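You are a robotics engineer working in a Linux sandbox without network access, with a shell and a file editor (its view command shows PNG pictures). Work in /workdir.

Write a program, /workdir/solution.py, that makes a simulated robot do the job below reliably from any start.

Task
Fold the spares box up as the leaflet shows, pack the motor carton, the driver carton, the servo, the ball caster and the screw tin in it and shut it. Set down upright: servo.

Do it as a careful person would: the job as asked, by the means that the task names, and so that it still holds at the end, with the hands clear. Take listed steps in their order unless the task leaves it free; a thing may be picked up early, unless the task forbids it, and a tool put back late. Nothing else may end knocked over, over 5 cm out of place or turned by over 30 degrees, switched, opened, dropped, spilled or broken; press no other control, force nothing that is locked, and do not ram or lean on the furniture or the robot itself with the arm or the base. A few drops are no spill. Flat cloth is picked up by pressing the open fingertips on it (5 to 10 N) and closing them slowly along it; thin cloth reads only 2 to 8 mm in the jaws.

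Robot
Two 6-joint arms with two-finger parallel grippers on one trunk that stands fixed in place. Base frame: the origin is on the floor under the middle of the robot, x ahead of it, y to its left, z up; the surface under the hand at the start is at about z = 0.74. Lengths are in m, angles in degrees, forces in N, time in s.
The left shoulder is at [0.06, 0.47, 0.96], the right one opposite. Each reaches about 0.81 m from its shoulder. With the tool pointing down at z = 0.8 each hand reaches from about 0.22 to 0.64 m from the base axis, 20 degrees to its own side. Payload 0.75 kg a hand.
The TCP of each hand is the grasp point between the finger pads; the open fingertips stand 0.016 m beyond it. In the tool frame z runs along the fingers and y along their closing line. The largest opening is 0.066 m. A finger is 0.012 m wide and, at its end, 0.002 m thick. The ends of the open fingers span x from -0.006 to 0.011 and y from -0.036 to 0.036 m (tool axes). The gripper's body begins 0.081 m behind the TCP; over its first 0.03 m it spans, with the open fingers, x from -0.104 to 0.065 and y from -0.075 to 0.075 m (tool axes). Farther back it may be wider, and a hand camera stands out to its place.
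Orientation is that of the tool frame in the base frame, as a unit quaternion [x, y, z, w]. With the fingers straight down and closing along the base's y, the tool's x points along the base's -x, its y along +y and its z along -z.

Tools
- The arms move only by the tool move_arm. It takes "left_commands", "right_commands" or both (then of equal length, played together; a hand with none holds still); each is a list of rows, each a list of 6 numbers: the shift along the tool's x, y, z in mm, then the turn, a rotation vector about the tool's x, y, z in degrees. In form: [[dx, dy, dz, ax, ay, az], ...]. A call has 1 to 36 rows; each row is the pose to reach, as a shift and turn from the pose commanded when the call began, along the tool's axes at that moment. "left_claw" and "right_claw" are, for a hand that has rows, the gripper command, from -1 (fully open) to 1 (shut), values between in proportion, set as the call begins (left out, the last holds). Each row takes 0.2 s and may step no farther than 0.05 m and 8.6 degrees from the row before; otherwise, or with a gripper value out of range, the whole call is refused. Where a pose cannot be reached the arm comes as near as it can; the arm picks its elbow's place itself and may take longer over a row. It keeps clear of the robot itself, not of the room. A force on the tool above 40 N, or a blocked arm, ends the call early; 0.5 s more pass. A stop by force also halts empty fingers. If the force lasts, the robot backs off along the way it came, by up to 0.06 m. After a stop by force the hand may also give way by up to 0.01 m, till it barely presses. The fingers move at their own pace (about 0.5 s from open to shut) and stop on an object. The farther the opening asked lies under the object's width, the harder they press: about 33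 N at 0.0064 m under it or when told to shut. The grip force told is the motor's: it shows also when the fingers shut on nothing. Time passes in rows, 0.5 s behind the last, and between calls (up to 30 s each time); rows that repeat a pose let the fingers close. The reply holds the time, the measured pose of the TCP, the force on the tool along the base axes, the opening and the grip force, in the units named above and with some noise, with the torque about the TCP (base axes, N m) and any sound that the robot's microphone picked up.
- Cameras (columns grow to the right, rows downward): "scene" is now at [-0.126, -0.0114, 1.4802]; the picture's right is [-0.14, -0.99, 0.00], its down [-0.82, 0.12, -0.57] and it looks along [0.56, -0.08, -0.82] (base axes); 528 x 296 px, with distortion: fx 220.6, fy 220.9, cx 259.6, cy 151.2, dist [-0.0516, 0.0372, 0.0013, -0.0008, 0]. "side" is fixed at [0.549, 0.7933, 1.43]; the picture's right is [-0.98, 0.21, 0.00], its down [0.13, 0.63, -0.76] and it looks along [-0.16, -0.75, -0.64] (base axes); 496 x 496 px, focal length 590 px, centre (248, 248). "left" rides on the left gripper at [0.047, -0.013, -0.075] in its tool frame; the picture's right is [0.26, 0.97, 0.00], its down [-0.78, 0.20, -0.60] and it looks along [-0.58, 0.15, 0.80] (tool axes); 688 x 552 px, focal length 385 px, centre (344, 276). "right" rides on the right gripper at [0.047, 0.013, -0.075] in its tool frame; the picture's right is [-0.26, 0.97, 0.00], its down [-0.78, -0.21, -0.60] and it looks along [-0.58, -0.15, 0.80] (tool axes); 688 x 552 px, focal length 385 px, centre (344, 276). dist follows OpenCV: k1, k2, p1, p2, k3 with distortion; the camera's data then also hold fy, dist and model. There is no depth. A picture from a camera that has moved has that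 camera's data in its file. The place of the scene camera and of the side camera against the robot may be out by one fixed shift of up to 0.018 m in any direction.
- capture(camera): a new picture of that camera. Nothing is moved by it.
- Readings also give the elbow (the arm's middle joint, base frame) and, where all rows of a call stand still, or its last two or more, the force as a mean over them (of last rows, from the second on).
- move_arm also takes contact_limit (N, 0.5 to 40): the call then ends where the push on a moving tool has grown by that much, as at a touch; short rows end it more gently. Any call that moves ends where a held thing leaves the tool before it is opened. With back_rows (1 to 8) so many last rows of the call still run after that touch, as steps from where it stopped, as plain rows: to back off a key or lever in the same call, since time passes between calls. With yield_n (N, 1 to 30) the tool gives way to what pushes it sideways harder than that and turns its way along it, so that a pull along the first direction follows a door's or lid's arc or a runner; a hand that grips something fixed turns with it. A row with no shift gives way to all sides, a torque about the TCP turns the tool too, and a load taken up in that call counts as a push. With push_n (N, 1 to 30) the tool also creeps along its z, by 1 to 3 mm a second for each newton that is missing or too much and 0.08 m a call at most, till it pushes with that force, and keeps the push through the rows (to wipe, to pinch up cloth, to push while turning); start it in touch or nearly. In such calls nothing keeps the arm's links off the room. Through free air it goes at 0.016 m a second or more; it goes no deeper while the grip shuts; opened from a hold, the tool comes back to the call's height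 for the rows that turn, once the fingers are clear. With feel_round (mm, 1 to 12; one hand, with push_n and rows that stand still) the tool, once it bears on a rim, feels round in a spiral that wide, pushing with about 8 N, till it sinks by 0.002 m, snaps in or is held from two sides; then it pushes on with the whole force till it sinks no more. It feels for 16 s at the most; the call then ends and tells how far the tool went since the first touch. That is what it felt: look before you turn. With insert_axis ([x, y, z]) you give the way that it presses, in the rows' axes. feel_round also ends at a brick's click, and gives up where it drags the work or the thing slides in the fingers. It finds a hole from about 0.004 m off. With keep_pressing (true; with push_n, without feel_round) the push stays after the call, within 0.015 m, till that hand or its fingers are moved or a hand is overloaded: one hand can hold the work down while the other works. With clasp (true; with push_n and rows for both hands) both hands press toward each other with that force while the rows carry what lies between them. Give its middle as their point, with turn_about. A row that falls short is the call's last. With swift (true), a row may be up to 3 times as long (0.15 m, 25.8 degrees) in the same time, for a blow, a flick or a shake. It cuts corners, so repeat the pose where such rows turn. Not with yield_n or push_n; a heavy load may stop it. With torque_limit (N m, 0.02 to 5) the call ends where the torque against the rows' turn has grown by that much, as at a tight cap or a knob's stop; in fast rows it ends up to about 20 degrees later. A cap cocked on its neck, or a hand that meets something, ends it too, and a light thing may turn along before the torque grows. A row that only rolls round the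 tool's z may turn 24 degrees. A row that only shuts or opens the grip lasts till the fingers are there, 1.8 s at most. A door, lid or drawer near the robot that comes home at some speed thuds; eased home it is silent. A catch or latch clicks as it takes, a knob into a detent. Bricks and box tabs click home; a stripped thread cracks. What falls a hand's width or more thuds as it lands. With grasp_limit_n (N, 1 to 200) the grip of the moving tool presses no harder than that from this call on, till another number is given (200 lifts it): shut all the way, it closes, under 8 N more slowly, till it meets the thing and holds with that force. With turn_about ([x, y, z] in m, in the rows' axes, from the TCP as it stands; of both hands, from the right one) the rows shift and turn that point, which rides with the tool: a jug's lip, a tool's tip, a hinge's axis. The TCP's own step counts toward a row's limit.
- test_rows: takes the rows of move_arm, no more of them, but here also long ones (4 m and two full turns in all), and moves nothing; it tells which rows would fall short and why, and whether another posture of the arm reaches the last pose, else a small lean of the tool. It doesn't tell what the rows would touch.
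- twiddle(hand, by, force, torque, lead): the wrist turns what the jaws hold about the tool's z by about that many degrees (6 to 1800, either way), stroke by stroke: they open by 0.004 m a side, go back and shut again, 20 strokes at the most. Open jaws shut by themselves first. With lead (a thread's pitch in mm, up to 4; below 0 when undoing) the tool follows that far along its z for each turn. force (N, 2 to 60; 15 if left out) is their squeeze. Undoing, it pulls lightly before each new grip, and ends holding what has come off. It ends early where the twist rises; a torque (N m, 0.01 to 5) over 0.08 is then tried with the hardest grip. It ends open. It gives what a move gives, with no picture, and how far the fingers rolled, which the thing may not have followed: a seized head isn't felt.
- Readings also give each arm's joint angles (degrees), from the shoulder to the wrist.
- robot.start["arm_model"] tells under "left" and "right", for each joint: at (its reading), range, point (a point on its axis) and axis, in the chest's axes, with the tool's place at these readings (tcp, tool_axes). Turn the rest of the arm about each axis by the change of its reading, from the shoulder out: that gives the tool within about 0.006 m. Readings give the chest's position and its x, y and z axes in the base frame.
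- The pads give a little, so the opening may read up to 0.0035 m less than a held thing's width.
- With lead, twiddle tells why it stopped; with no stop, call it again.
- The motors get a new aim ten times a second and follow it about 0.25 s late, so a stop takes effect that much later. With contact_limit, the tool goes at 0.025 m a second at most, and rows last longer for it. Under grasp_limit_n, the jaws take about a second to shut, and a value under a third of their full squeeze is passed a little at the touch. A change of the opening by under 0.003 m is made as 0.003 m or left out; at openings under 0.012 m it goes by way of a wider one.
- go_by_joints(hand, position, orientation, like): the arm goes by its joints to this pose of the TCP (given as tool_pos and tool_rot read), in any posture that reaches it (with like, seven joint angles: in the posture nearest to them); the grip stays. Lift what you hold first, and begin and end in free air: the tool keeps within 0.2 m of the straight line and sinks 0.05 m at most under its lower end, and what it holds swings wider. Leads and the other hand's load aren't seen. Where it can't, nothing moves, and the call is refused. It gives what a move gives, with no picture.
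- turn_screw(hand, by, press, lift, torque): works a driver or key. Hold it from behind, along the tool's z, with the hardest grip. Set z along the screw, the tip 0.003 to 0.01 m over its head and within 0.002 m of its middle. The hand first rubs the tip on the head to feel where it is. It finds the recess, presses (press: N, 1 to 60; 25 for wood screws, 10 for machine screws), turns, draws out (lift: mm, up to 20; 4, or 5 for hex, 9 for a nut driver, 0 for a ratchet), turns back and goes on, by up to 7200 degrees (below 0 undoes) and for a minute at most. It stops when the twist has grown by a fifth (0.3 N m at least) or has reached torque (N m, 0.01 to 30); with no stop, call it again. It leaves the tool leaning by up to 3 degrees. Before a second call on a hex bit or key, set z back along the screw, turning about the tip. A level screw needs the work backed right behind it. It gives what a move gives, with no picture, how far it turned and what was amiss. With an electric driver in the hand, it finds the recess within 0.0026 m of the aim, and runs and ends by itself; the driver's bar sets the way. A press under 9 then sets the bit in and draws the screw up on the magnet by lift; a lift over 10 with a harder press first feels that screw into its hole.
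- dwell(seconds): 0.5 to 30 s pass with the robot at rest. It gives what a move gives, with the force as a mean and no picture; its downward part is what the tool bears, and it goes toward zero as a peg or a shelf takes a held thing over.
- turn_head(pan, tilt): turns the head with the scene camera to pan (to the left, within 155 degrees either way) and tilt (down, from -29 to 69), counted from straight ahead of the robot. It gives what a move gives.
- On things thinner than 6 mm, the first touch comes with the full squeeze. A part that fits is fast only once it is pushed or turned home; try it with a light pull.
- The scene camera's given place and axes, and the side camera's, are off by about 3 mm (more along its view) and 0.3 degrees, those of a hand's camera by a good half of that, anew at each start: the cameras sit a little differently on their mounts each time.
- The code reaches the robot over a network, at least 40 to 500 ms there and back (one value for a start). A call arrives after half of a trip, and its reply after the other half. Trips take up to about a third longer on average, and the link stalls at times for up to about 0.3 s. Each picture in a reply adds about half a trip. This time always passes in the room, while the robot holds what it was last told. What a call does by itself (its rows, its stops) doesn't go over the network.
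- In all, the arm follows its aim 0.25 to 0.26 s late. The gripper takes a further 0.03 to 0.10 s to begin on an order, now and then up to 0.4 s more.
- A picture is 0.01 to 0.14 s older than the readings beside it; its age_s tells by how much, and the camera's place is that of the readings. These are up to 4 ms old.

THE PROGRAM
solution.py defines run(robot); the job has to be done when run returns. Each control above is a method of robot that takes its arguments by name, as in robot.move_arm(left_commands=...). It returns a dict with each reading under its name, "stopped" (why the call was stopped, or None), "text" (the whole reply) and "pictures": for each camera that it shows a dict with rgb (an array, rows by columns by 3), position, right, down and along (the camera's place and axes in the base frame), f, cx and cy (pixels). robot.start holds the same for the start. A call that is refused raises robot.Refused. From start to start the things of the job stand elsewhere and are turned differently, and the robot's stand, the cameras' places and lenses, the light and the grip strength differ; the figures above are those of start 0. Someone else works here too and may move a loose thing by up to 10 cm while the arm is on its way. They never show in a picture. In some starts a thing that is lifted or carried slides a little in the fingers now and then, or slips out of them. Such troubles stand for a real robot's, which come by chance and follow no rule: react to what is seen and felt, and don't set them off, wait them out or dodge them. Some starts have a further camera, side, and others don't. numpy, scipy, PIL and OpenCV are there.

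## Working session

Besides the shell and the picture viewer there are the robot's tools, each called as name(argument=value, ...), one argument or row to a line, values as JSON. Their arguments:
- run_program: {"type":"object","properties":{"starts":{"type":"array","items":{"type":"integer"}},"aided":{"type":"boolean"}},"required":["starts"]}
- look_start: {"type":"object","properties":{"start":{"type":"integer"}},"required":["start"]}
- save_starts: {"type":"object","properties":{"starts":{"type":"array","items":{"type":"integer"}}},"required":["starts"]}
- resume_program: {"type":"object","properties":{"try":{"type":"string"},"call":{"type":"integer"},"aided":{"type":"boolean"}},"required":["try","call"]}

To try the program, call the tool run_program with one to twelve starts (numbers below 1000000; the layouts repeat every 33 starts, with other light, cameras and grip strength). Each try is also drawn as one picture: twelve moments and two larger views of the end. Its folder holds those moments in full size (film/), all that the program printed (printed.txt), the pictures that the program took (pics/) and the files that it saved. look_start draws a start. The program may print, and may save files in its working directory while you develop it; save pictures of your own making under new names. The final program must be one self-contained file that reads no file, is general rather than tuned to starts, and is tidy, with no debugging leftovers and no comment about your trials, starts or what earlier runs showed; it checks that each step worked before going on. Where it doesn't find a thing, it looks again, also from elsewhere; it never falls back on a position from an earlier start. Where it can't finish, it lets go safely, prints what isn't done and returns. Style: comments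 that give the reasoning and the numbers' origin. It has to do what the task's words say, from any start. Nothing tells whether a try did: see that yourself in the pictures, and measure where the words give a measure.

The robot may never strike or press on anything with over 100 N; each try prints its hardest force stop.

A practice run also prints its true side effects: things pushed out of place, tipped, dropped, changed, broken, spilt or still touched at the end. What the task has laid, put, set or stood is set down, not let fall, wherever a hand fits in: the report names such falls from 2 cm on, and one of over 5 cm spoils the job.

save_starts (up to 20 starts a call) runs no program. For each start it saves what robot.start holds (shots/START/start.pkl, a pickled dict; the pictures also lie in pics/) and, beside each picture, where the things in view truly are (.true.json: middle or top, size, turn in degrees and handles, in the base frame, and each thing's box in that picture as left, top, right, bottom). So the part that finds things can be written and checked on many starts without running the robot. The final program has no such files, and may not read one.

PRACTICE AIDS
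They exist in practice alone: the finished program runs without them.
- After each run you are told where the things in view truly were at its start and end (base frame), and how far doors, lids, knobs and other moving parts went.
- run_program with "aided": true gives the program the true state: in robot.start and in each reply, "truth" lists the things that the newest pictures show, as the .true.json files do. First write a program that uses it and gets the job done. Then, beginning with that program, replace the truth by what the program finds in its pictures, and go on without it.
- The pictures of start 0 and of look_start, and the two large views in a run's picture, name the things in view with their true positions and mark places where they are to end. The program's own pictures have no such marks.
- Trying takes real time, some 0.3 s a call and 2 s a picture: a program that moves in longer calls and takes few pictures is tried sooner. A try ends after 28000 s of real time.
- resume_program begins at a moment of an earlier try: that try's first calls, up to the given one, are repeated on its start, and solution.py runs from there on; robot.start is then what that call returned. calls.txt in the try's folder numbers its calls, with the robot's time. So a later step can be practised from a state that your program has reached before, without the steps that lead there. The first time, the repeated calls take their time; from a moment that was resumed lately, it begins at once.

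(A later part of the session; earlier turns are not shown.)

```bash
cd /workdir; cat src/a_head.py src/b_arm.py
```

```text
import re
from collections import namedtuple
from functools import partial
from itertools import islice, product, tee

import numpy as np
import cv2
from scipy.spatial.transform import Rotation as Rot

HANDS = ("left", "right")
TABLE = 0.74            # height of the table top, as the task gives it
UP = np.array([0.0, 0.0, 1.0])
DEG = np.pi / 180


class GiveUp(Exception):
    """A step could not be done, even after trying again."""


class Upset(Exception):
    """Something unexpected has happened: let go, look again and start the step anew."""


# ---------------------------------------------------------------- geometry

def unit(v):
    v = np.asarray(v, float)
    return v / np.linalg.norm(v, axis=-1, keepdims=True)


def turn(axis, angle):
    """Rotation matrix about a unit axis (Rodrigues), angle in radians."""
    x, y, z = axis
    k = np.array([[0, -z, y], [z, 0, -x], [-y, x, 0]])
    return np.eye(3) + np.sin(angle) * k + (1 - np.cos(angle)) * (k @ k)


def rotvec(R):
    return cv2.Rodrigues(np.ascontiguousarray(R[:3, :3]))[0][:, 0]


def pose(R=None, p=(0, 0, 0)):
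    T = np.eye(4)
    if R is not None:
        T[:3, :3] = R
    T[:3, 3] = p
    return T


def twist(x):
    """Pose from a shift and a rotation vector."""
    return pose(cv2.Rodrigues(np.array(x[3:6], float))[0], x[:3])


def inv(T):
    R = T[:3, :3].T
    return pose(R, -R @ T[:3, 3])


def apply(T, P):
    return np.asarray(P, float) @ T[:3, :3].T + T[:3, 3]


def shifted(T, d):
    return pose(T[:3, :3], T[:3, 3] + d)


def blend(A, B, s):
    R = A[:3, :3] @ cv2.Rodrigues(s * rotvec(A[:3, :3].T @ B[:3, :3]))[0]
    return pose(R, (1 - s) * A[:3, 3] + s * B[:3, 3])


def apart(A, B):
    """Distance and angle between two poses."""
    return np.linalg.norm(A[:3, 3] - B[:3, 3]), np.linalg.norm(rotvec(A[:3, :3].T @ B[:3, :3]))


def wrap(a):
    return (a + np.pi) % (2 * np.pi) - np.pi


def tool_axes(along, closing):
    """Tool orientation: fingers along `along`, closing line nearest to `closing`."""
    z = unit(along)
    y = unit(closing - z * np.dot(closing, z))
    return np.stack([np.cross(y, z), y, z], 1)


# ---------------------------------------------------------------- the arms

JOINTS = [0, 1, 3, 4, 5, 6]     # the third joint of the readings is a dummy
TIP = np.array([0.005, 0.0, 0.016])    # end of the shut fingers in the tool frame
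OPEN = 0.066
WRIST = 0.2             # from the TCP back to where the three wrist axes meet


class Arm:
    """Kinematics of one arm, the errors of its readings and the friction of its joints."""

    # Spread of the error terms before anything is seen: joint zeros (6), shift (3) and
    # tilt (2) of the base, sag of shoulder and elbow per N m (2), scale of the waist (1),
    # and the seat of the hand camera (6). They follow the task's "millimetres and degrees".
    SPREAD = np.r_[np.array([1.2, 1.5, 1.5, 3, 3, 3]) * DEG, [0.004] * 3, [0.5 * DEG] * 2,
                   [0.06 * DEG] * 2, 0.006, [0.0016] * 3, [0.2 * DEG] * 3]

    STIFF = np.array([120.0, 265, 227, 25, 60, 20])     # N m per radian of each joint

    def __init__(self, start, hand):
        self.hand = hand
        self.side = 1 if hand == "left" else -1
        model, chest = start["arm_model"][hand], np.array(start["chest position"])
        self.q0 = np.radians(model["at"])[JOINTS]
        self.points = np.array(model["point"])[JOINTS] + chest
        self.axes = unit(np.array(model["axis"])[JOINTS])
        self.limits = np.radians(model["range"])[JOINTS]
        self.home = pose(Rot.from_matrix(np.array(model["tool_axes"]).T).as_matrix(),
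                         model["tcp"] + chest)
        self.shoulder = self.points[1]
        self.mount = pose(Rot.from_euler("ZXZ", [-90 - 14.83 * self.side, 36.65, 180],
                                         degrees=True).as_matrix(),
                          (0.0474, -0.0126 * self.side, -0.0753))
        self.errors = np.zeros(len(self.SPREAD))
        self.q = self.q0.copy()
        self.command = self.home.copy()     # pose that the motors were last told
        self.goal = None                    # true pose last aimed at
        self.width = start[hand + "_width"]
        self.force = np.zeros(3)
        # Command less reading while a joint turns up or down; refined from every free move.
        self.lag_up = np.radians([0.18, -0.12, 0.06, 0.35, 0.3, 0.15])
        self.lag_down = np.radians([-0.22, -2.45, -0.8, -0.25, -0.35, -0.3])

    def chain(self, q):
        """Nominal tool pose, and each joint's point and axis."""
        R, t = np.eye(3), np.zeros(3)
        points, axes = np.empty((6, 3)), np.empty((6, 3))
        for j in range(6):
            p = self.points[j]
            points[j], axes[j] = R @ p + t, R @ self.axes[j]
            r = turn(self.axes[j], q[j] - self.q0[j])
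            t = t + R @ (p - r @ p)
            R = R @ r
        return pose(R, t) @ self.home, points, axes

    def weight(self, q):
        """Rough torque of the arm's own weight on shoulder and elbow (N m)."""
        _, points, _ = self.chain(q)
        radial = unit(points[4] - points[1] - UP * (points[4] - points[1])[2])
        r = (points - points[1]) @ radial
        elbow = 9.81 * (0.7 * (r[3] - r[2]) + 0.75 * (r[5] - r[2]))
        return np.array([elbow + 9.81 * 1.9 * r[2], elbow])

    def actual(self, q, errors=None):
        """True tool pose at the joint readings q."""
        e = self.errors if errors is None else errors
        bent = q + e[:6]
        bent[0] += e[13] * (q[0] - 0.9)
        bent[1:3] += e[11:13] * (self.weight(q) - (7.0, 3.0))
        base = twist(np.r_[0, 0, 0, e[9:11], 0])
        base[:3, 3] = e[6:9] + self.shoulder - base[:3, :3] @ self.shoulder
        return base @ self.chain(bent)[0]

    def camera(self, q, errors=None):
        e = self.errors if errors is None else errors
        return self.actual(q, e) @ self.mount @ twist(e[14:20])

    def nominal_joints(self, T, q, rounds=40):
        """Damped Newton steps to the joints at which the nominal tool is at T."""
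        q = q.copy()
        for _ in range(rounds):
            C, points, axes = self.chain(q)
            miss = np.r_[T[:3, 3] - C[:3, 3], 0.2 * rotvec(T[:3, :3] @ C[:3, :3].T)]
            if miss @ miss < 1e-9:
                break
            J = np.vstack([np.cross(axes, C[:3, 3] - points).T, 0.2 * axes.T])
            step = np.linalg.solve(J.T @ J + 2e-5 * np.eye(6), J.T @ miss)
            q = np.clip(q + step * min(1, 0.4 / max(abs(step).max(), 1e-9)), *self.limits.T)
        return q, np.linalg.norm(miss)

    def posture(self, T):
        """Joints for T with the elbow up and the wrist bent down, in closed form."""
        centre = T[:3, 3] - WRIST * T[:3, 2]
        q = np.r_[self.q0[0], 0.3, 1.1, 0, 0, 0]
        for _ in range(12):
            _, points, axes = self.chain(q)
            J = np.cross(axes[:3], points[4] - points[:3]).T
            step = np.linalg.solve(J.T @ J + 1e-4 * np.eye(3), J.T @ (centre - points[4]))
            q[:3] = np.clip(q[:3] + np.clip(step, -0.5, 0.5), *self.limits[:3].T)
        C, _, axes = self.chain(q)
        F = np.stack([axes[3], axes[4], np.cross(axes[3], axes[4])], 1)
        q[3:] = Rot.from_matrix(F.T @ T[:3, :3] @ C[:3, :3].T @ F).as_euler("XYX")
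        q[5] *= np.sign(axes[3] @ axes[5])
        return np.clip(q, *self.limits.T)

    def solve(self, T, q=None):
        """Joint readings at which the tool truly is at T, and the miss left over."""
        q = self.q if q is None else q
        for _ in range(6):
            aim = T @ inv(self.actual(q)) @ self.chain(q)[0]
            last, (q, miss) = q, self.nominal_joints(aim, q)
            if abs(q - last).max() < 0.004:
                break
        return q, miss

    def read(self, reply):
        """The pose reading is finer than the joint readings, so it is used to refine them."""
        h = self.hand
        T = pose(Rot.from_quat(reply[h + "_tool_rot"]).as_matrix(), reply[h + "_tool_pos"])
        q = np.radians(reply[h + "_joint angles"])[JOINTS]
        C, points, axes = self.chain(q)
        w = np.array([1 / 1e-4] * 3 + [1 / 1e-3] * 3)
        J = np.vstack([np.cross(axes, C[:3, 3] - points).T, axes.T]) * w[:, None]
        miss = np.r_[T[:3, 3] - C[:3, 3], rotvec(T[:3, :3] @ C[:3, :3].T)] * w
        self.q = q + np.linalg.solve(J.T @ J + np.eye(6) / 1e-3 ** 2, J.T @ miss)
        self.width = reply[h + "_width"]
        self.force = np.array(reply.get(h + "_mean force", reply[h + "_contact_force"]), float)

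    @property
    def now(self):
        return self.actual(self.q)

    def lags(self, q):
        """Middle and half width of the band of lags in which the joints stick.

        The shoulder sags with the weight on it, and half of its friction grows likewise.
        """
        load = np.ones(6)
        load[1] = self.weight(q)[0] / 7.0
        return (self.lag_up + self.lag_down) / 2 * load, (self.lag_up - self.lag_down) / 4 * (1 + load)

    def commands(self, poses, hold, relax, push=None, firm=True):
        """Motor poses that lead the tool through the true poses in spite of friction.

        A joint starts to turn only when its command leads it by the lag, so the lag is
        added in the direction in which each joint has to go. With `relax` the command
        then returns to the middle of that band, where the joints do not creep.
        """
        q = at = self.q
        lead = np.zeros(6)
        moved = np.zeros(6)
        out = []
        for T in poses:
            q, miss = self.solve(T, q)
            if miss > 0.004:
                raise Upset(f"the {self.hand} arm cannot reach {T[:3, 3].round(3)}")
            step = q - at
            go = abs(step) > 0.04 * DEG
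            moved = np.where(go, np.where(np.sign(step) == lead, moved, 0) + abs(step), moved)
            lead = np.where(go, np.sign(step), lead)
            at = np.where(go, q, at)
            sag, band = self.lags(q)
            bend = np.zeros(6)
            if push is not None:
                C, points, axes = self.chain(q)
                bend = np.cross(axes, apply(C, TIP) - points) @ push / self.STIFF
                if firm:
                    lead[1] = np.sign(bend[1])
            out.append(self.chain(q + bend + sag + lead * band)[0])
        self.aim = (q, lead, moved)
        out += [out[-1]] * hold
        if relax:
            out.append(self.chain(q + sag)[0])
        return out

    def learn(self):
        """Refine the lags from where a move through free air has ended."""
        q, lead, moved = self.aim
        miss = np.clip(q - self.q, -0.6 * DEG, 0.6 * DEG)
        gain = np.where(moved > 1.0 * DEG, 0.25, 0.0)
        self.lag_up += gain * miss * (lead > 0)
        self.lag_down += gain * miss * (lead < 0)
        self.lag_down = np.minimum(self.lag_down, self.lag_up)


def line(A, poses, step, angle=7 * DEG):
    """Poses from A through `poses`, no more than `step` apart."""
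    out = []
    for B in poses:
        d, a = apart(A, B)
        n = int(max(d / step, a / angle) - 1e-6) + 1
        out += [blend(A, B, (i + 1) / n) for i in range(n)]
        A = B
    return out


class Body:
    """Moves the two arms in terms of true poses."""

    def __init__(self, robot):
        self.robot = robot
        self.arms = {h: Arm(robot.start, h) for h in HANDS}
        self.load = None        # the loose thing that is being carried
        self.clicks = 0
        self.take(robot.start)

    def take(self, reply):
        self.reply = reply
        self.clicks += sum(t.count("click") for t in reply["text"].splitlines() if t.startswith("heard"))
        for arm in self.arms.values():
            arm.read(reply)
        return reply

    def send(self, commands, claws=None, **extra):
        """Play motor poses; the shorter list waits at its end. False if a touch ended them."""
        todo = [{h: c[min(i, len(c) - 1)] for h, c in commands.items()}
                for i in range(max(map(len, commands.values())))]
        while todo:
            rows, last = [], {h: self.arms[h].command for h in commands}
            for nxt in todo:
                # A row may step 0.05 m and 8.6 degrees; longer steps are split.
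                gaps = [apart(last[h], nxt[h]) for h in nxt]
                k = int(max(max(d / 0.048, a / (8.3 * DEG)) for d, a in gaps)) + 1
                rows += [{h: blend(last[h], nxt[h], (j + 1) / k) for h in nxt} for j in range(k)]
                last = nxt
            rows, todo, call = rows[:36], rows[36:], dict(extra)
            for h in commands:
                origin = inv(self.arms[h].command)
                steps = [origin @ row[h] for row in rows]
                call[h + "_commands"] = [np.r_[E[:3, 3] * 1000, rotvec(E) / DEG].tolist() for E in steps]
                self.arms[h].command = rows[-1][h]
                if claws and h in claws:
                    call[h + "_claw"] = float(np.clip(1 - 2 * claws[h] / OPEN, -1, 1))
            reply = self.take(self.robot.move_arm(**call))
            why = reply["stopped"] or ("out of reach" in reply["text"] and "a pose is out of reach")
            if why:
                for arm in self.arms.values():
                    arm.command = arm.chain(arm.q)[0]
                row = re.search(r"stopped in row (\d+)", reply["text"])
                # Card that slides between the pads is reported as lost; the move goes on.
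                if "held thing" in why and row and not self.load:
                    todo = rows[int(row[1]) - 1:] + todo
                elif "contact_limit" in extra and "held thing" not in why:
                    return False
                else:
                    raise Upset(why)
        return True

    def follow(self, paths, step=0.03, claws=None, hold=1, relax=True, free=False, push={}, onward=False, firm=True, **extra):
        """Lead each hand through its true poses. `free` says that nothing is touched."""
        commands = {}
        for h, poses in paths.items():
            arm = self.arms[h]
            commands[h] = arm.commands(line(arm.goal if onward else arm.now, poses, step), hold, relax and h not in push, push.get(h), firm)
            arm.goal = poses[-1]
        done = self.send(commands, claws, **extra)
        if done and free:
            for h in paths:
                self.arms[h].learn()
        return done

    def press(self, hand, poses, push=(0, 0, 0), most=20, claws=None, **extra):
        """Go from pose to pose against a spring, finding the force it takes from the arm's give."""
        arm, push = self.arms[hand], np.array(push, float)
        for T in poses:
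            if not self.follow({hand: [T]}, step=0.008, onward=True, push={hand: push}, hold=0, claws=claws, firm=False, **extra):
                break
            C, points, axes = arm.chain(arm.q)
            J = np.cross(axes, apply(C, TIP) - points)
            push = push + 0.6 * np.linalg.solve(J.T / arm.STIFF @ J, apply(T, TIP) - apply(arm.now, TIP))
            push *= min(1, most / max(np.linalg.norm(push), 1e-6))
            self.note("  press %s %s" % (push.round(), (1000 * (apply(arm.now, TIP) - apply(T, TIP))).round()), hand)
        return push

    def settle(self, hand, T, within=0.001, tries=3):
        """Repeat the aim until the readings put the fingertips within reach of it."""
        arm = self.arms[hand]
        for _ in range(tries):
            if np.linalg.norm(apply(arm.now, TIP) - apply(T, TIP)) < within:
                return True
            self.follow({hand: [T]})
        return False

    def jump(self, hand, T):
        """Go by the joints through free air; this also fixes what the motors are told."""
        arm = self.arms[hand]
        self.swing(hand, arm.solve(T, arm.posture(T))[0])
        arm.goal = T

    def swing(self, hand, q, depth=3):
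        arm = self.arms[hand]
        C = arm.chain(q + arm.lags(q)[0])[0]
        try:
            self.take(self.robot.go_by_joints(hand=hand, position=C[:3, 3].tolist(),
                                              orientation=Rot.from_matrix(C[:3, :3]).as_quat().tolist(),
                                              like=np.insert(np.degrees(q), 2, 0).tolist()))
        except self.robot.Refused as refusal:
            # A wide swing is refused; its halves stay nearer to their straight lines.
            if not depth:
                raise Upset(f"the {hand} arm finds no way") from refusal
            self.swing(hand, (arm.q + q) / 2, depth - 1)
            return self.swing(hand, q, depth - 1)
        arm.command = C

    def grip(self, hand, width, rows=3, **extra):
        self.send({hand: [self.arms[hand].command] * rows}, {hand: width}, **extra)
```

```bash
cd /workdir; cat src/c_box.py src/d_see.py
```

```text
# ---------------------------------------------------------------- the blank

# Box frame, in mm: origin under the middle of the floor, u across towards the side wall
# that is far from the robot, v towards the lid, z up. Sizes were measured on the blank.
CARD = 3.0
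U, V, Z = np.eye(3)
NEAR, FAR, FRONT, REAR = -1, 1, -1, 1


def mirrored(half):
    return half + [(-u, v) for u, v in reversed(half)]


def blank():
    """Each panel's parent, a point of its crease, its way out from there and its outline."""
    panels = {
        "floor": (None, (0, 0), V, mirrored([(91.5, -76.5), (91.5, 76.5)])),
        "front": ("floor", (0, -76.5), -V, mirrored([(94.3, -121.5), (94.3, -76.5)])),
        "rim": ("front", (0, -121.5), -V, mirrored([(89.9, -128.5), (90, -121.5)])),
        "inner": ("rim", (0, -128.5), -V, mirrored([(33, -171.7), (35, -175), (67, -175), (69, -171.7),
                                                    (87.3, -171.7), (89.9, -128.5)])),
        "back": ("floor", (0, 76.5), V, mirrored([(92.5, 76.5), (92.5, 121.7)])),
        "lid": ("back", (0, 121.7), V, mirrored([(88.2, 121.7), (88.2, 265)])),
        "flap": ("lid", (0, 265), V, mirrored([(82.7, 265), (70.7, 302)])),
    }
    for s in (NEAR, FAR):
        def flip(points):
            return [(s * u, v) for u, v in points[::s]]
        panels["side", s] = ("floor", (91.5 * s, 0), s * U,
                             flip([(91.5, -74.3), (137.5, -74.3), (137.5, 74.3), (91.5, 74.3)]))
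        panels["ear", s, FRONT] = (("side", s), (115 * s, -73.5), -V, flip(
            [(95.7, -132.3), (125.5, -132.3), (136, -112.3), (136, -73.5), (95.7, -73.5)]))
        panels["ear", s, REAR] = (("side", s), (115 * s, 73.5), V, flip(
            [(95.2, 73.5), (135.7, 73.5), (135.7, 106), (125.7, 126.2), (95.2, 126.2)]))
        panels["wing", s] = ("lid", (87 * s, 200), s * U, flip(
            [(87, 128), (95, 129.8), (103, 135), (110, 143), (117, 154), (124.7, 167.5),
             (124.7, 243.8), (87, 258.5)]))
    return panels


PANELS = blank()
CREASES = list(PANELS)[1:]


def fold(angles):
    """Where each panel of the flat blank goes (4 x 4, mm) at these crease angles (degrees)."""
    frames = {"floor": np.eye(4)}
    for name in CREASES:
        parent, point, out, _ = PANELS[name]
        R = turn(np.cross(out, Z), angles.get(name, 0) * DEG)
        p = np.r_[point, CARD / 2]
        frames[name] = frames[parent] @ pose(R, p - R @ p)
    return frames


# ---------------------------------------------------------------- seeing the card

class View:
    """One picture and the true pose of its camera. Colours are in units of the table's."""

    def __init__(self, picture, camera, spread=(0.001, 0.15 * DEG)):
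        self.camera = camera
        self.spread = np.repeat(spread, 3)      # how far that pose may be out
        self.focal = np.array([picture["f"], picture.get("fy", picture["f"])])
        self.centre = np.array([picture["cx"], picture["cy"]]) - 0.5
        self.dist = picture.get("dist", [0] * 5)
        rgb = cv2.GaussianBlur(picture["rgb"].astype(np.float32), (0, 0), 0.7) + 5
        # Whatever the light, log(red / blue) is 0.45 to 0.75 on the table and 0.45 less on card.
        tint = np.log(rgb[..., 0] / rgb[..., 2])
        wood = (abs(tint - 0.6) < 0.25) & (rgb[..., 1] > 55)
        self.rgb = rgb / (np.median(rgb[wood], 0) if wood.any() else np.float32([125, 95, 70]))
        self.shape = tint.shape

    def project(self, P, camera=None):
        Q = apply(inv(self.camera if camera is None else camera), P)
        x, y = np.moveaxis(np.clip(Q[..., :2] / np.maximum(Q[..., 2:], 0.01), -8, 8), -1, 0)
        k1, k2, p1, p2, k3 = self.dist
        r = np.minimum(x * x + y * y, 2.5)      # the polynomial only holds inside the picture
        g = 1 + r * (k1 + r * (k2 + r * k3))
        return np.stack([x * g + 2 * p1 * x * y + p2 * (r + 2 * x * x),
                         y * g + 2 * p2 * x * y + p1 * (r + 2 * y * y)], -1) * self.focal + self.centre

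    def colours(self, pixels):
        """Colours at these pixels; black outside the picture."""
        return cv2.remap(self.rgb, pixels.astype(np.float32), None, cv2.INTER_LINEAR,
                         borderValue=(0.01,) * 3)

    def cover(self, polygons, camera=None):
        mask = np.zeros(self.shape, np.uint8)
        for P in polygons:
            cv2.fillPoly(mask, [np.round(self.project(P, camera) * 8).astype(np.int32)], 1, shift=3)
        return mask


def is_wood(c):
    return (abs(np.log(c[..., 2] / c[..., 0])) < 0.17) & (c[..., 1] > 0.4)


def is_card(c):
    return (abs(np.log(c[..., 2] / c[..., 0]) - 0.47) < 0.22) & (c[..., 1] > 0.85)


def faces(box, angles):
    """Both faces of every panel as polygons in the base frame."""
    frames = fold(angles)
    return [apply(box, apply(frames[name], [(u, v, z) for u, v in PANELS[name][3]]) / 1000)
            for name in PANELS for z in (0, CARD)]


def edge_points(step=4):
    """Points along every panel's outline: its panel, place, way along and way out."""
    rows = []
    for k, (_, _, _, outline) in enumerate(PANELS.values()):
        A = np.array(outline, float)
        B = np.roll(A, -1, 0)
        sense = np.sign(np.sum(A[:, 0] * B[:, 1] - A[:, 1] * B[:, 0]))
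        for a, b in zip(A, B):
            length = np.linalg.norm(b - a)
            if length > 6:
                t = (b - a) / length
                rows += [[k, *(a + t * s), 0, *t, 0, sense * t[1], -sense * t[0], 0]
                         for s in np.linspace(2.5, length - 2.5, max(2, int(length / step)))]
    rows = np.array(rows)
    return rows[:, 0].astype(int), rows[:, 1:4], rows[:, 4:7], rows[:, 7:]


EDGES = edge_points()


def placed(box, angles, panel, P):
    """Points of the flat blank (mm), each on the panel of that number, in the base frame."""
    F = np.array(list(fold(angles).values()))[panel]
    return apply(box, (np.einsum("nij,nj->ni", F[:, :3, :3], P) + F[:, :3, 3]) / 1000)


def skyline(view, box, angles):
    """The edge points that stand against the background: panel, point, pixel and normal."""
    panel, P, along, out = EDGES
    low, high, ahead, beyond = (placed(box, angles, panel, P + d) for d in (0, CARD * Z, along, out))
    inside = np.sum((high - low) * (view.camera[:3, 3] - low), 1, keepdims=True) > 0    # which face shows
    low, high, ahead, beyond = map(view.project, (low, high, ahead, beyond))
    t = ahead - low
    normal = t[:, ::-1] * (1, -1) / (np.linalg.norm(t, axis=1, keepdims=True) + 1e-9)
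    normal *= np.sign(np.sum(normal * (beyond - low), 1, keepdims=True))
    # The cut edge is mostly brown, so the white ends close to the face that shows.
    hidden = inside == (np.sum(normal * (high - low), 1, keepdims=True) > 0)
    height = 0.5 + np.where(inside, 1, -1) * np.where(hidden, 0.35, 0.12)
    pixel = low + height * (high - low)
    mask = view.cover(faces(box, angles))
    keep = np.all((pixel > 6) & (pixel < np.array(view.shape[::-1]) - 7), 1)
    for d in (2.5, 5):
        col, row = np.round(np.where(keep[:, None], pixel + d * normal, 0)).astype(int).T
        keep &= mask[row, col] == 0
    return panel[keep], (P + height * CARD * Z)[keep], pixel[keep], normal[keep]


def find_edges(view, pixel, normal, reach):
    """How far along each normal (pixels) card gives way to table; NaN where it does not."""
    s = np.arange(-np.ceil(reach.max()) - 3, np.ceil(reach.max()) + 3.1, 0.5)
    c = view.colours(pixel[:, None] + normal[:, None] * s[:, None])
    # Blue less red is zero on the table, in shadow too, and mixes linearly across an edge.
    pale = c[..., 2] - c[..., 0]
    drop = (pale[:, 4:-8] - pale[:, 8:-4]) * (is_card(c[:, :-12]) & is_wood(c[:, 12:]))
    s = s[6:-6]
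    best = np.argmax(drop * (abs(s) <= reach[:, None]) / (1 + (s / reach[:, None]) ** 2), 1)
    near = np.clip(best[:, None] + np.arange(-3, 4), 0, len(s) - 1)
    rows = np.arange(len(best))[:, None]
    slope = np.maximum(pale[:, 4:-8] - pale[:, 8:-4], 0)[rows, near] ** 2
    offset = np.sum(slope * s[near], 1) / (slope.sum(1) + 1e-9) + 0.23   # the shaded cut eats into the white
    return np.where((drop[rows[:, 0], best] > 0.08) & (abs(s[best]) <= reach), offset, np.nan)


def fit(views, box, angles, spread, loose):
    """Move the box, its `loose` creases and the cameras till the outline lies on the card's edges.

    `spread` (m, radians) and `loose` (degrees for each crease) say how far these may be out.
    Returns the box, the angles, the share of the seen edges that fit, and the covariance.
    """
    names, cameras = list(loose), [v.camera for v in views]
    scale = np.concatenate([[spread[0], spread[0], spread[1]], list(loose.values()),
                            *(v.spread for v in views)])

    def unpack(x):
        y = x * scale
        bent = {**angles, **{n: angles[n] + d for n, d in zip(names, y[3:])}}
        return (box @ twist([y[0], y[1], 0, 0, 0, y[2]]), bent,
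                [c @ twist(t) for c, t in zip(cameras, y[3 + len(names):].reshape(-1, 6))])

    x, n = np.zeros(len(scale)), len(scale)
    for doubt in (2.5, 1.5, 0.9, 0.5, 0.25, 0.12, 0.06, 0.03, 0):
        B, A, C = unpack(x)
        nudged = [unpack(x + 0.01 * e) for e in np.eye(n)]
        rows, misses, widths = [np.zeros((0, n))], [[]], [[]]
        for k, view in enumerate(views):
            view.camera = C[k]
            panel, P, pixel, normal = skyline(view, B, A)
            if len(P):
                J = np.stack([np.sum((view.project(placed(b, a, panel, P), c[k]) - pixel) * normal, 1)
                              for b, a, c in nudged], 1) / 0.01
                reach = np.clip(doubt * np.linalg.norm(J, axis=1), 3, 50)
                miss = find_edges(view, pixel, normal, reach)
                seen = np.isfinite(miss)
                rows.append(J[seen]), misses.append(miss[seen]), widths.append(reach[seen] / 4)
        J, miss, width = np.vstack(rows), np.concatenate(misses), np.concatenate(widths)
        step = np.zeros(n)
        for _ in range(4):
            # Cauchy weights; neighbouring points err alike, so each counts as if 2 pixels sure.
            w = 1 / (1 + ((miss - J @ step) / width) ** 2) / np.maximum(2, width) ** 2
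            H = J.T @ (J * w[:, None]) + np.eye(n)
            step = np.linalg.solve(H, J.T @ (w * miss) - x)
        x += step
    B, A, C = unpack(x)
    for view, camera in zip(views, C):
        view.camera = camera
    return B, A, int(np.sum(abs(miss - J @ step) < 1.2)), np.linalg.inv(H) * np.outer(scale, scale)


CELL = 0.004            # the table as a grid: rows run along x, columns along y
GRID = np.stack(np.meshgrid(np.arange(0.05, 0.85, CELL), np.arange(-0.55, 0.75, CELL), [TABLE],
                            indexing="ij"), -1)[:, :, 0]


def cells(P):
    return (np.asarray(P)[..., 1::-1] - GRID[0, 0, 1::-1]) / CELL


def cast(P, eye):
    """Where the rays from the eye through these points meet the table."""
    return eye + (P - eye) * (eye[2] - TABLE) / np.maximum(eye[2] - P[..., 2:], 0.02)


def grid_cover(polygons):
    mask = np.zeros(GRID.shape[:2], np.uint8)
    for P in polygons:
        cv2.fillPoly(mask, [np.round(cells(P) * 8).astype(np.int32)], 1, shift=3)
    return mask


def search(view, box, angles, reach, turns, brown=1):
    """Slide the box's shape over the table to where it is card within and table round about."""
    c = view.colours(view.project(GRID))
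    wood, card = np.float32(is_wood(c)), np.float32(is_card(c) * brown)
    n, found = int(reach / CELL), []
    wood, card = (np.pad(a, n) for a in (wood, card))
    for a in turns:
        B = box @ pose(turn(UP, a * DEG))
        shape = grid_cover([cast(P, view.camera[:3, 3]) for P in faces(B, angles)])
        ring = cv2.dilate(shape, np.ones((7, 7))) - shape
        band = shape - cv2.erode(shape, np.ones((7, 7)))
        score = (cv2.matchTemplate(wood, np.float32(ring) - shape, cv2.TM_CCORR)
                 + cv2.matchTemplate(card, np.float32(band) - 0.7 * np.float32(ring), cv2.TM_CCORR))
        i, j = np.unravel_index(score.argmax(), score.shape)
        found.append((score.max() / (ring.sum() + band.sum()), shifted(B, np.r_[i - n, j - n, 0] * CELL)))
    return max(found, key=lambda f: f[0])
```

```bash
cd /workdir; cat src/e_watch.py
```

```text
# ---------------------------------------------------------------- knowing where things are

# Views for the calibration: place on the blank, distance, lean back and aside, roll. They
# were picked by covariance analysis to leave about 0.6 mm at the fingertips during the work.
POSTURES = ((0, 0.3, 10, 0, 50), (0.04, 0.35, 10, -25, 100), (0.08, 0.3, 60, -25, 100),
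            (0, 0.35, 45, -45, -50), (0.08, 0.35, 10, -45, 0), (0, 0.25, 60, 0, -150),
            (0.08, 0.3, 10, 25, -100), (0, 0.3, -10, 25, -50), (0.08, 0.3, -10, 45, 50),
            (0.08, 0.25, 10, 45, 150), (0.08, 0.35, 30, 25, 50))
ITEM_HEIGHT = 0.032      # of the tallest loose thing, which may stand anywhere
FLAT = dict.fromkeys(CREASES, 0.0)
# Corners of the gripper's slide and of its two cameras (tool frame), from the hand's pictures.
HULL = np.array([(x, y, z) for xs, ys, zs in (((-35, 0, 35), range(-78, 79, 26), (-112, -75)),
                                              ((-120, -88, -55), (-22, 0, 22), (-150, -95)),
                                              ((65,), (-28, 28), (-100, -78)))
                 for x in xs for y in ys for z in zs]) / 1000


PLATFORM = np.where(GRID[..., 0] < 0.19, 0.1, 0)      # the robot's own, beside the table


def hand_points(T, width=OPEN):
    """Points on the hand's outside. The fingers widen by 0.026 m over their 0.076 m."""
    fingers = [(x + k * flare, side * (width / 2 + y * (0.002 + k * 0.026)), 0.016 - k * 0.076)
               for side in (-1, 1) for k in (0, 0.15, 0.3, 0.5, 0.75, 1)
               for x, flare in ((0, -0.034), (0.01, 0.018)) for y in (0, 1)]
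    return apply(T, np.vstack([fingers, HULL]))


def lookup(grid, P):
    col, row = np.round(cells(P)).astype(int).T
    return grid[np.clip(row, 0, grid.shape[0] - 1), np.clip(col, 0, grid.shape[1] - 1)]


def stated(picture):
    axes = np.stack([picture[k] for k in ("right", "down", "along")], 1)
    return pose(Rot.from_matrix(axes).as_matrix(), picture["position"])


def on_table(x, y, degrees):
    return pose(turn(UP, degrees * DEG), (x, y, TABLE))


class Watcher(Body):
    """Calibrates the arms on the flat blank, then keeps track of the box and its creases."""

    def __init__(self, robot):
        super().__init__(robot)
        self.head_error = np.zeros(6)
        self.box, self.angles = on_table(0.42, 0.12, 0), dict(FLAT)
        # Heights over the table. Till it is seen, the leaflet is taken to be as near as can be.
        self.ground = np.maximum(np.clip(2 * (GRID[..., 0] - 0.53), 0, 0.3), PLATFORM)

    def picture(self, name):
        return self.robot.capture(camera=name)["pictures"][name]

    def view(self, name, width=OPEN):
        if name == "scene":
            picture = self.picture(name)
            self.head = stated(picture)
            return View(picture, self.head @ twist(self.head_error), (0.0005, 0.02 * DEG))
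        # Shut fingers would hide much; the wrist settles while they open.
        self.grip(name, width, grasp_limit_n=200)
        arm = self.arms[name]
        view = View(self.picture(name), arm.camera(arm.q))
        fingers = hand_points(arm.now, arm.width)[:-len(HULL)].reshape(2, -1, 3)
        for finger in fingers:
            outline = cv2.convexHull(view.project(finger).round().astype(np.int32))
            cv2.fillConvexPoly(view.rgb, outline, (0.01,) * 3)
        return view

    def reaches(self, hand, T, bent=14):
        """Whether T is well within reach, with the wrist `bent` enough to turn every way."""
        arm = self.arms[hand]
        q, miss = arm.solve(T, arm.posture(T))
        spare = np.ptp(arm.limits, axis=1) / 2 - abs(q - arm.limits.mean(1))
        return miss < 0.001 and q[4] >= bent * DEG and np.all(spare > np.radians([4, 2, 10, 4, 4, 4]))

    def box_heights(self, spare=4):
        """How high the box stands over each cell, with some cells to spare round it."""
        card = np.zeros(self.ground.shape, np.float32)
        for P in faces(self.box, self.angles):
            card = np.maximum(card, grid_cover([P]) * np.float32(P[:, 2].max() - TABLE))
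        return cv2.dilate(card, np.ones((2 * spare + 1,) * 2))

    def heights(self, least=ITEM_HEIGHT):
        return np.maximum(np.maximum(self.ground, least), self.box_heights())

    def room(self, T, heights, width=OPEN):
        P = hand_points(T, width)
        return np.min(P[:, 2] - TABLE - lookup(heights, P))

    def travel(self, hand, T, depth=2):
        """Go by the joints; where that would swing the hand into something, by a point above."""
        arm, heights = self.arms[hand], self.heights()
        way = [arm.actual(q) for q in np.linspace(arm.q, arm.solve(T, arm.posture(T))[0], 13)]
        room = [self.room(W, heights) for W in way]
        worst = int(np.argmin(room))
        if depth and room[worst] < min(0.03, room[0] - 0.004, room[-1] - 0.004):
            inward = unit((arm.shoulder - way[worst][:3, 3]) * (1, 1, 0))
            for k in np.arange(0.04, 0.2, 0.02):
                via = shifted(way[worst], k * (UP + 0.5 * inward))
                if self.room(via, heights) > 0.05 and self.reaches(hand, via, 0):
                    self.travel(hand, via, depth - 1)
                    return self.travel(hand, T, depth - 1)
        self.jump(hand, T)

    def viewpoint(self, hand, target, distance, back=0, aside=0, roll=0):
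        """Tool pose from which the hand's camera sees the target, clear of the fingers.

        The hand leans `back` towards its shoulder and `aside`, and further back if it must.
        """
        arm = self.arms[hand]
        out, heights = unit((target - arm.shoulder) * (1, 1, 0)), self.heights()
        across = np.cross(UP, out)
        for more, farther in sorted(product(range(0, 48, 8), (0, 0.04, 0.08)), key=lambda c: c[0] + 200 * c[1]):
            along = np.tan(min(back + more, 65) * DEG) * out + np.tan(aside * DEG) * across - UP
            R = tool_axes(along, across) @ turn(Z, roll * DEG)
            sight = (distance + farther) * unit([-0.42, 0.11 * arm.side, 0.9])
            T = pose(R, target - R @ (arm.mount[:3, 3] + sight))
            if self.room(T, heights) > 0.035 and self.reaches(hand, T, 0):
                return T

    def above(self, T, way=UP, least=0.0):
        """The pose moved that way till the hand is clear of everything."""
        heights = self.heights()
        for k in np.arange(least, 0.2, 0.01):
            if self.room(shifted(T, k * way), heights) > 0.02:
                break
        return shifted(T, k * way)

    def rise(self, hand):
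        T = self.above(self.arms[hand].now)
        if apart(T, self.arms[hand].now)[0] > 0.005:
            self.follow({hand: [T]}, hold=0, relax=False)

    def away(self, hand):
        """Take the arm out of the other's way and out of the head camera's view of the work."""
        side = self.arms[hand].side
        T = pose(tool_axes([0.1, 0, -1], V), [0.33, 0.5 * side, 1.02])
        if apart(T, self.arms[hand].now)[0] > 0.03:
            self.rise(hand)
            self.travel(hand, T)

    def find_blank(self):
        for pan, tilt in ((5, 55), (20, 50), (-10, 60)):
            self.take(self.robot.turn_head(pan=pan, tilt=tilt))
            view = self.view("scene")
            score, box = search(view, on_table(0.42, 0.12, 0), FLAT, 0.3, range(-60, 61, 3))
            if score > 0.55:
                self.box = fit([view], box, FLAT, (0.006, 2 * DEG), {})[0]
                return view
        raise GiveUp("the flat blank is not to be seen")

    def sighting(self, name, view):
        """The camera's pose against the flat blank, and the matrix that weighs its error."""
        view.spread = np.repeat([0.012, 2.5 * DEG], 3)
        _, _, count, cov = fit([view], self.box, FLAT, (1e-6, 1e-6), {})
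        if count < 70:
            return []
        weight = np.linalg.inv(np.linalg.cholesky(cov[3:, 3:] / 4 + np.diag(np.repeat([2e-4, 4e-4], 3) ** 2)))
        return [(name, self.head if name == "scene" else self.arms[name].q, inv(self.box) @ view.camera, weight)]

    def adjust(self, sightings, box):
        """The errors of arms and head, and the blank's place, that explain all sightings."""
        spread = np.r_[Arm.SPREAD, Arm.SPREAD, [0.009] * 3, [0.3 * DEG] * 3, 0.03, 0.03, 0.1]
        own = {"left": np.arange(20), "right": np.arange(20, 40), "scene": np.arange(40, 46)}

        def place(e):
            return box @ twist([*e[46:48], 0, 0, 0, e[48]])

        def miss(x, name, reading, seen, weight):
            e = x * spread
            camera = reading @ twist(e[own[name]]) if name == "scene" else self.arms[name].camera(reading, e[own[name]])
            E = inv(place(e) @ seen) @ camera
            return weight @ np.r_[E[:3, 3], rotvec(E)]

        x, nudge = np.zeros(len(spread)), 1e-4 * np.eye(len(spread))
        for k in range(5):
            misses = np.array([miss(x, *s) for s in sightings])
            H, g = np.eye(len(x)), x.copy()
            for s, r in zip(sightings, misses):
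                J = np.zeros((6, len(x)))
                for i in (*own[s[0]], 46, 47, 48):
                    J[:, i] = (miss(x + nudge[i], *s) - r) / 1e-4
                w = 1 if k < 2 else 1 / (1 + r @ r / 36)    # once it is near, outliers count less
                H, g = H + w * J.T @ J, g + w * J.T @ r
            x -= np.linalg.solve(H, g)
        e = x * spread
        self.box, self.head_error = place(e), e[own["scene"]]
        for hand in HANDS:
            self.arms[hand].errors = e[own[hand]]
        return misses

    def feel_friction(self, hand):
        """Up and down through free air over the place of work, to learn the joints' lags."""
        T = pose(tool_axes(-UP, V), (0.4, 0.05 * self.arms[hand].side, TABLE + 0.07))
        self.travel(hand, T)
        for height in (0.04, 0) * 4:
            self.follow({hand: [shifted(T, UP * height)]}, free=True)

    def calibrate(self):
        """Show the flat blank to each hand's camera in postures as varied as the work's."""
        for hand in HANDS:
            self.grip(hand, OPEN)
            self.away(hand)
        for _ in range(3):
            first = self.find_blank()
            box, sightings = self.box, self.sighting("scene", first)
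            for hand in HANDS:
                arm = self.arms[hand]
                for k, (v, distance, back, aside, roll) in enumerate(POSTURES):
                    target = apply(self.box, [0, 0.02 + v * arm.side, 0])
                    T = self.viewpoint(hand, target, distance, back, aside * arm.side, roll * arm.side)
                    if T is None:
                        continue
                    self.travel(hand, T)
                    view = self.view(hand)
                    reach = 0.08 if k == 0 else 0.024
                    found = search(view, self.box, FLAT, reach, np.linspace(-125, 125, 11) * reach)[1]
                    view.camera = self.box @ inv(found) @ view.camera
                    sightings += self.sighting(hand, view)
                    if k % 3 == 0:
                        misses = self.adjust(sightings, box)
                self.feel_friction(hand)
                self.away(hand)
            misses = self.adjust(sightings, box)
            self.report(sightings, misses)
            before = self.box
            view = self.find_blank()
            names = [s[0] for s, m in zip(sightings, misses) if np.linalg.norm(m) < 8]
            # If someone has shifted the blank meanwhile, the sightings do not belong together.
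            if apart(before, self.box)[0] < 0.003 and min(map(names.count, HANDS)) >= 5:
                return self.survey(view, first=True)
        raise GiveUp("the hands' cameras do not agree about the blank")

    def hidden(self, view):
        """The cells of the table that the box hides in this view."""
        return grid_cover([cast(P, view.camera[:3, 3]) for P in faces(self.box, self.angles)])

    def survey(self, view, first=False):
        """Map what is bare of the brown table and of the grey bench to its right."""
        c, x = view.colours(view.project(GRID)), GRID[..., 0]
        blank = cv2.dilate(self.hidden(view), np.ones((5, 5))) > 0
        wood = (is_wood(c) & (c[..., 1] > 0.7) | blank) & (x > 0.24)
        seam = int(np.argmax(wood[(x[:, 0] > 0.27) & (x[:, 0] < 0.78)].mean(0) > 0.4))
        grey = np.median(c[(x[:, 0] > 0.27) & (x[:, 0] < 0.78), max(seam - 10, 0):max(seam - 2, 1)], (0, 1))
        shade = np.log(c / grey)
        bench = (np.ptp(shade, axis=2) < 0.1) & (abs(shade[..., 1]) < 0.2)
        wood[:, :seam] = bench[:, seam:] = False
        self.seam, self.plain = GRID[0, seam, 1], wood | bench
        self.plain[:, seam - 2:seam + 2] = self.plain[:, seam - 3, None] & self.plain[:, seam + 2, None]
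        if first:
            self.edge = x[np.argmax(wood[:, seam:].mean(1) > 0.3), 0]
            # The leaflets face the robot and lean back by 29 degrees, so they rise with the distance.
            white = cv2.morphologyEx(np.uint8(is_card(c) & ~self.plain & (x > 0.5)), cv2.MORPH_CLOSE, np.ones((5, 1)))
            tall = cv2.morphologyEx(white, cv2.MORPH_OPEN, np.ones((25, 25)))
            foot = np.float32(np.where(tall.any(0), x[tall.argmax(0), 0], 9))[None]
            foot[foot > cv2.erode(foot, np.ones((1, 25))) + 0.014] = 9     # slanting edges are only perspective
            rise = np.clip(1.9 * (x + 0.008 - cv2.erode(foot, np.ones((1, 3)))), 0, 0.3)
            # Farther on the bench stand someone else's things, which are all kept clear of.
            self.ground = np.maximum(np.where(GRID[..., 1] < self.seam - 0.18, np.maximum(self.ground, 0.05), rise), PLATFORM)
            # Only where the table is known to be brown does white mean card.
            self.brown = cv2.erode(cv2.morphologyEx(np.uint8(wood), cv2.MORPH_CLOSE, np.ones((21, 21))),
                                   np.ones((3, 3))) * (rise == 0)
            self.last_seen = c

    def evidence(self, view):
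        """For each pixel, +1 for card before the brown table and -1 for the bare table."""
        rims = cv2.findContours(np.uint8(self.brown), cv2.RETR_EXTERNAL, cv2.CHAIN_APPROX_NONE)[0]
        known = view.cover([GRID[r[:, 0, 1], r[:, 0, 0]] for r in rims])
        tint = np.log(view.rgb[..., 2] / view.rgb[..., 0])      # 0.32 where they mix half and half
        valid = (tint > -0.17) & (tint < 0.75) & (view.rgb[..., 1] > np.interp(tint, [0.1, 0.3], [0.4, 0.85]))
        return np.clip((tint - 0.32) / 0.15, -1, known) * valid

    def look(self, ranges={}, far=False, close=True):
        """Measure the box, and the creases that may lie anywhere in their `ranges`.

        The head's camera looks across the box and the left hand's along it. The `far` side
        wall rises along both lines of sight, unless the hand goes right over it.
        """
        views = []
        if close:
            self.rise("left")
            target = apply(self.box, [0.05 * far, 0.03, 0.02])
            self.travel("left", self.viewpoint("left", target, 0.42, 12, -10, 40 + 30 * far))
            views.append(self.view("left"))
        views.append(self.view("scene"))
        box, angles = self.track(views, ranges)
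        shape = self.evidence(views[-1])[views[-1].cover(faces(box, angles)) > 0]
        if np.mean(shape < -0.5) > 0.15 or np.mean(shape > 0.5) < 0.15:
            raise Upset("the box does not look as it should")
        self.box, self.angles = box, angles
        self.last_seen = views[-1].colours(views[-1].project(GRID))

    def track(self, views, ranges):
        signs, cameras = [self.evidence(v) for v in views], [v.camera for v in views]

        def agreement(box, angles):
            shape = faces(box, angles)
            covered = sum(np.sum(e * v.cover(shape)) for e, v in zip(signs, views))
            # Where the pictures cannot tell, the expected angle wins.
            return covered - 3 * sum(abs(angles[n] - self.angles[n]) for n in ranges)

        def fitted(box, angles, doubt):
            for view, camera in zip(views, cameras):
                view.camera = camera
            loose = {n: doubt if n in ranges else 0.7 for n in CREASES if n in ranges or abs(angles[n]) > 3}
            return fit(views, box, angles, (0.005, 1.5 * DEG), loose)[:2]

        def refine(box):
            # Most of the outline does not depend on the doubtful creases, so the box comes first.
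            box, angles = fitted(box, self.angles, 10)
            # The lid rides on the back wall, so these two are also tried together.
            for names in [("back", "lid")] * ("lid" in ranges) + [(n,) for n in ranges] * 2:
                tried = [[np.clip(angles[n], *ranges[n]), *np.arange(*ranges[n], 4.0 * len(names))] for n in names]
                angles = max([{**angles, **dict(zip(names, a))} for a in product(*tried)],
                             key=lambda a: agreement(box, a))
            found = fitted(box, angles, 3)
            return agreement(*found), found

        score, best = refine(self.box)
        slid = search(views[-1], self.box, best[1], 0.14, range(-36, 37, 3), self.brown)[1]
        gap, turned = apart(slid, best[0])
        if gap > 0.008 or turned > 3 * DEG:
            best = max((score, best), refine(slid), key=lambda found: found[0])[1]
        # A crease that was bent right over comes to rest more repeatably than it can be seen.
        angles = {n: best[1][n] if n in ranges and (a < 60 or abs(best[1][n] - a) > 10) else a
                  for n, a in self.angles.items()}
        return fitted(best[0], angles, 0.7)[0], angles

    def check_box(self, most=40):
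        """If many cells show table where the last look had card, someone has shifted the box."""
        view = self.view("scene")
        bare = is_card(self.last_seen) & is_wood(view.colours(view.project(GRID))) & (self.hidden(view) > 0)
        self.note("bare %d" % bare.sum()) if bare.sum() > 15 else None
        if bare.sum() > most:
            raise Upset("the box has been moved")
```

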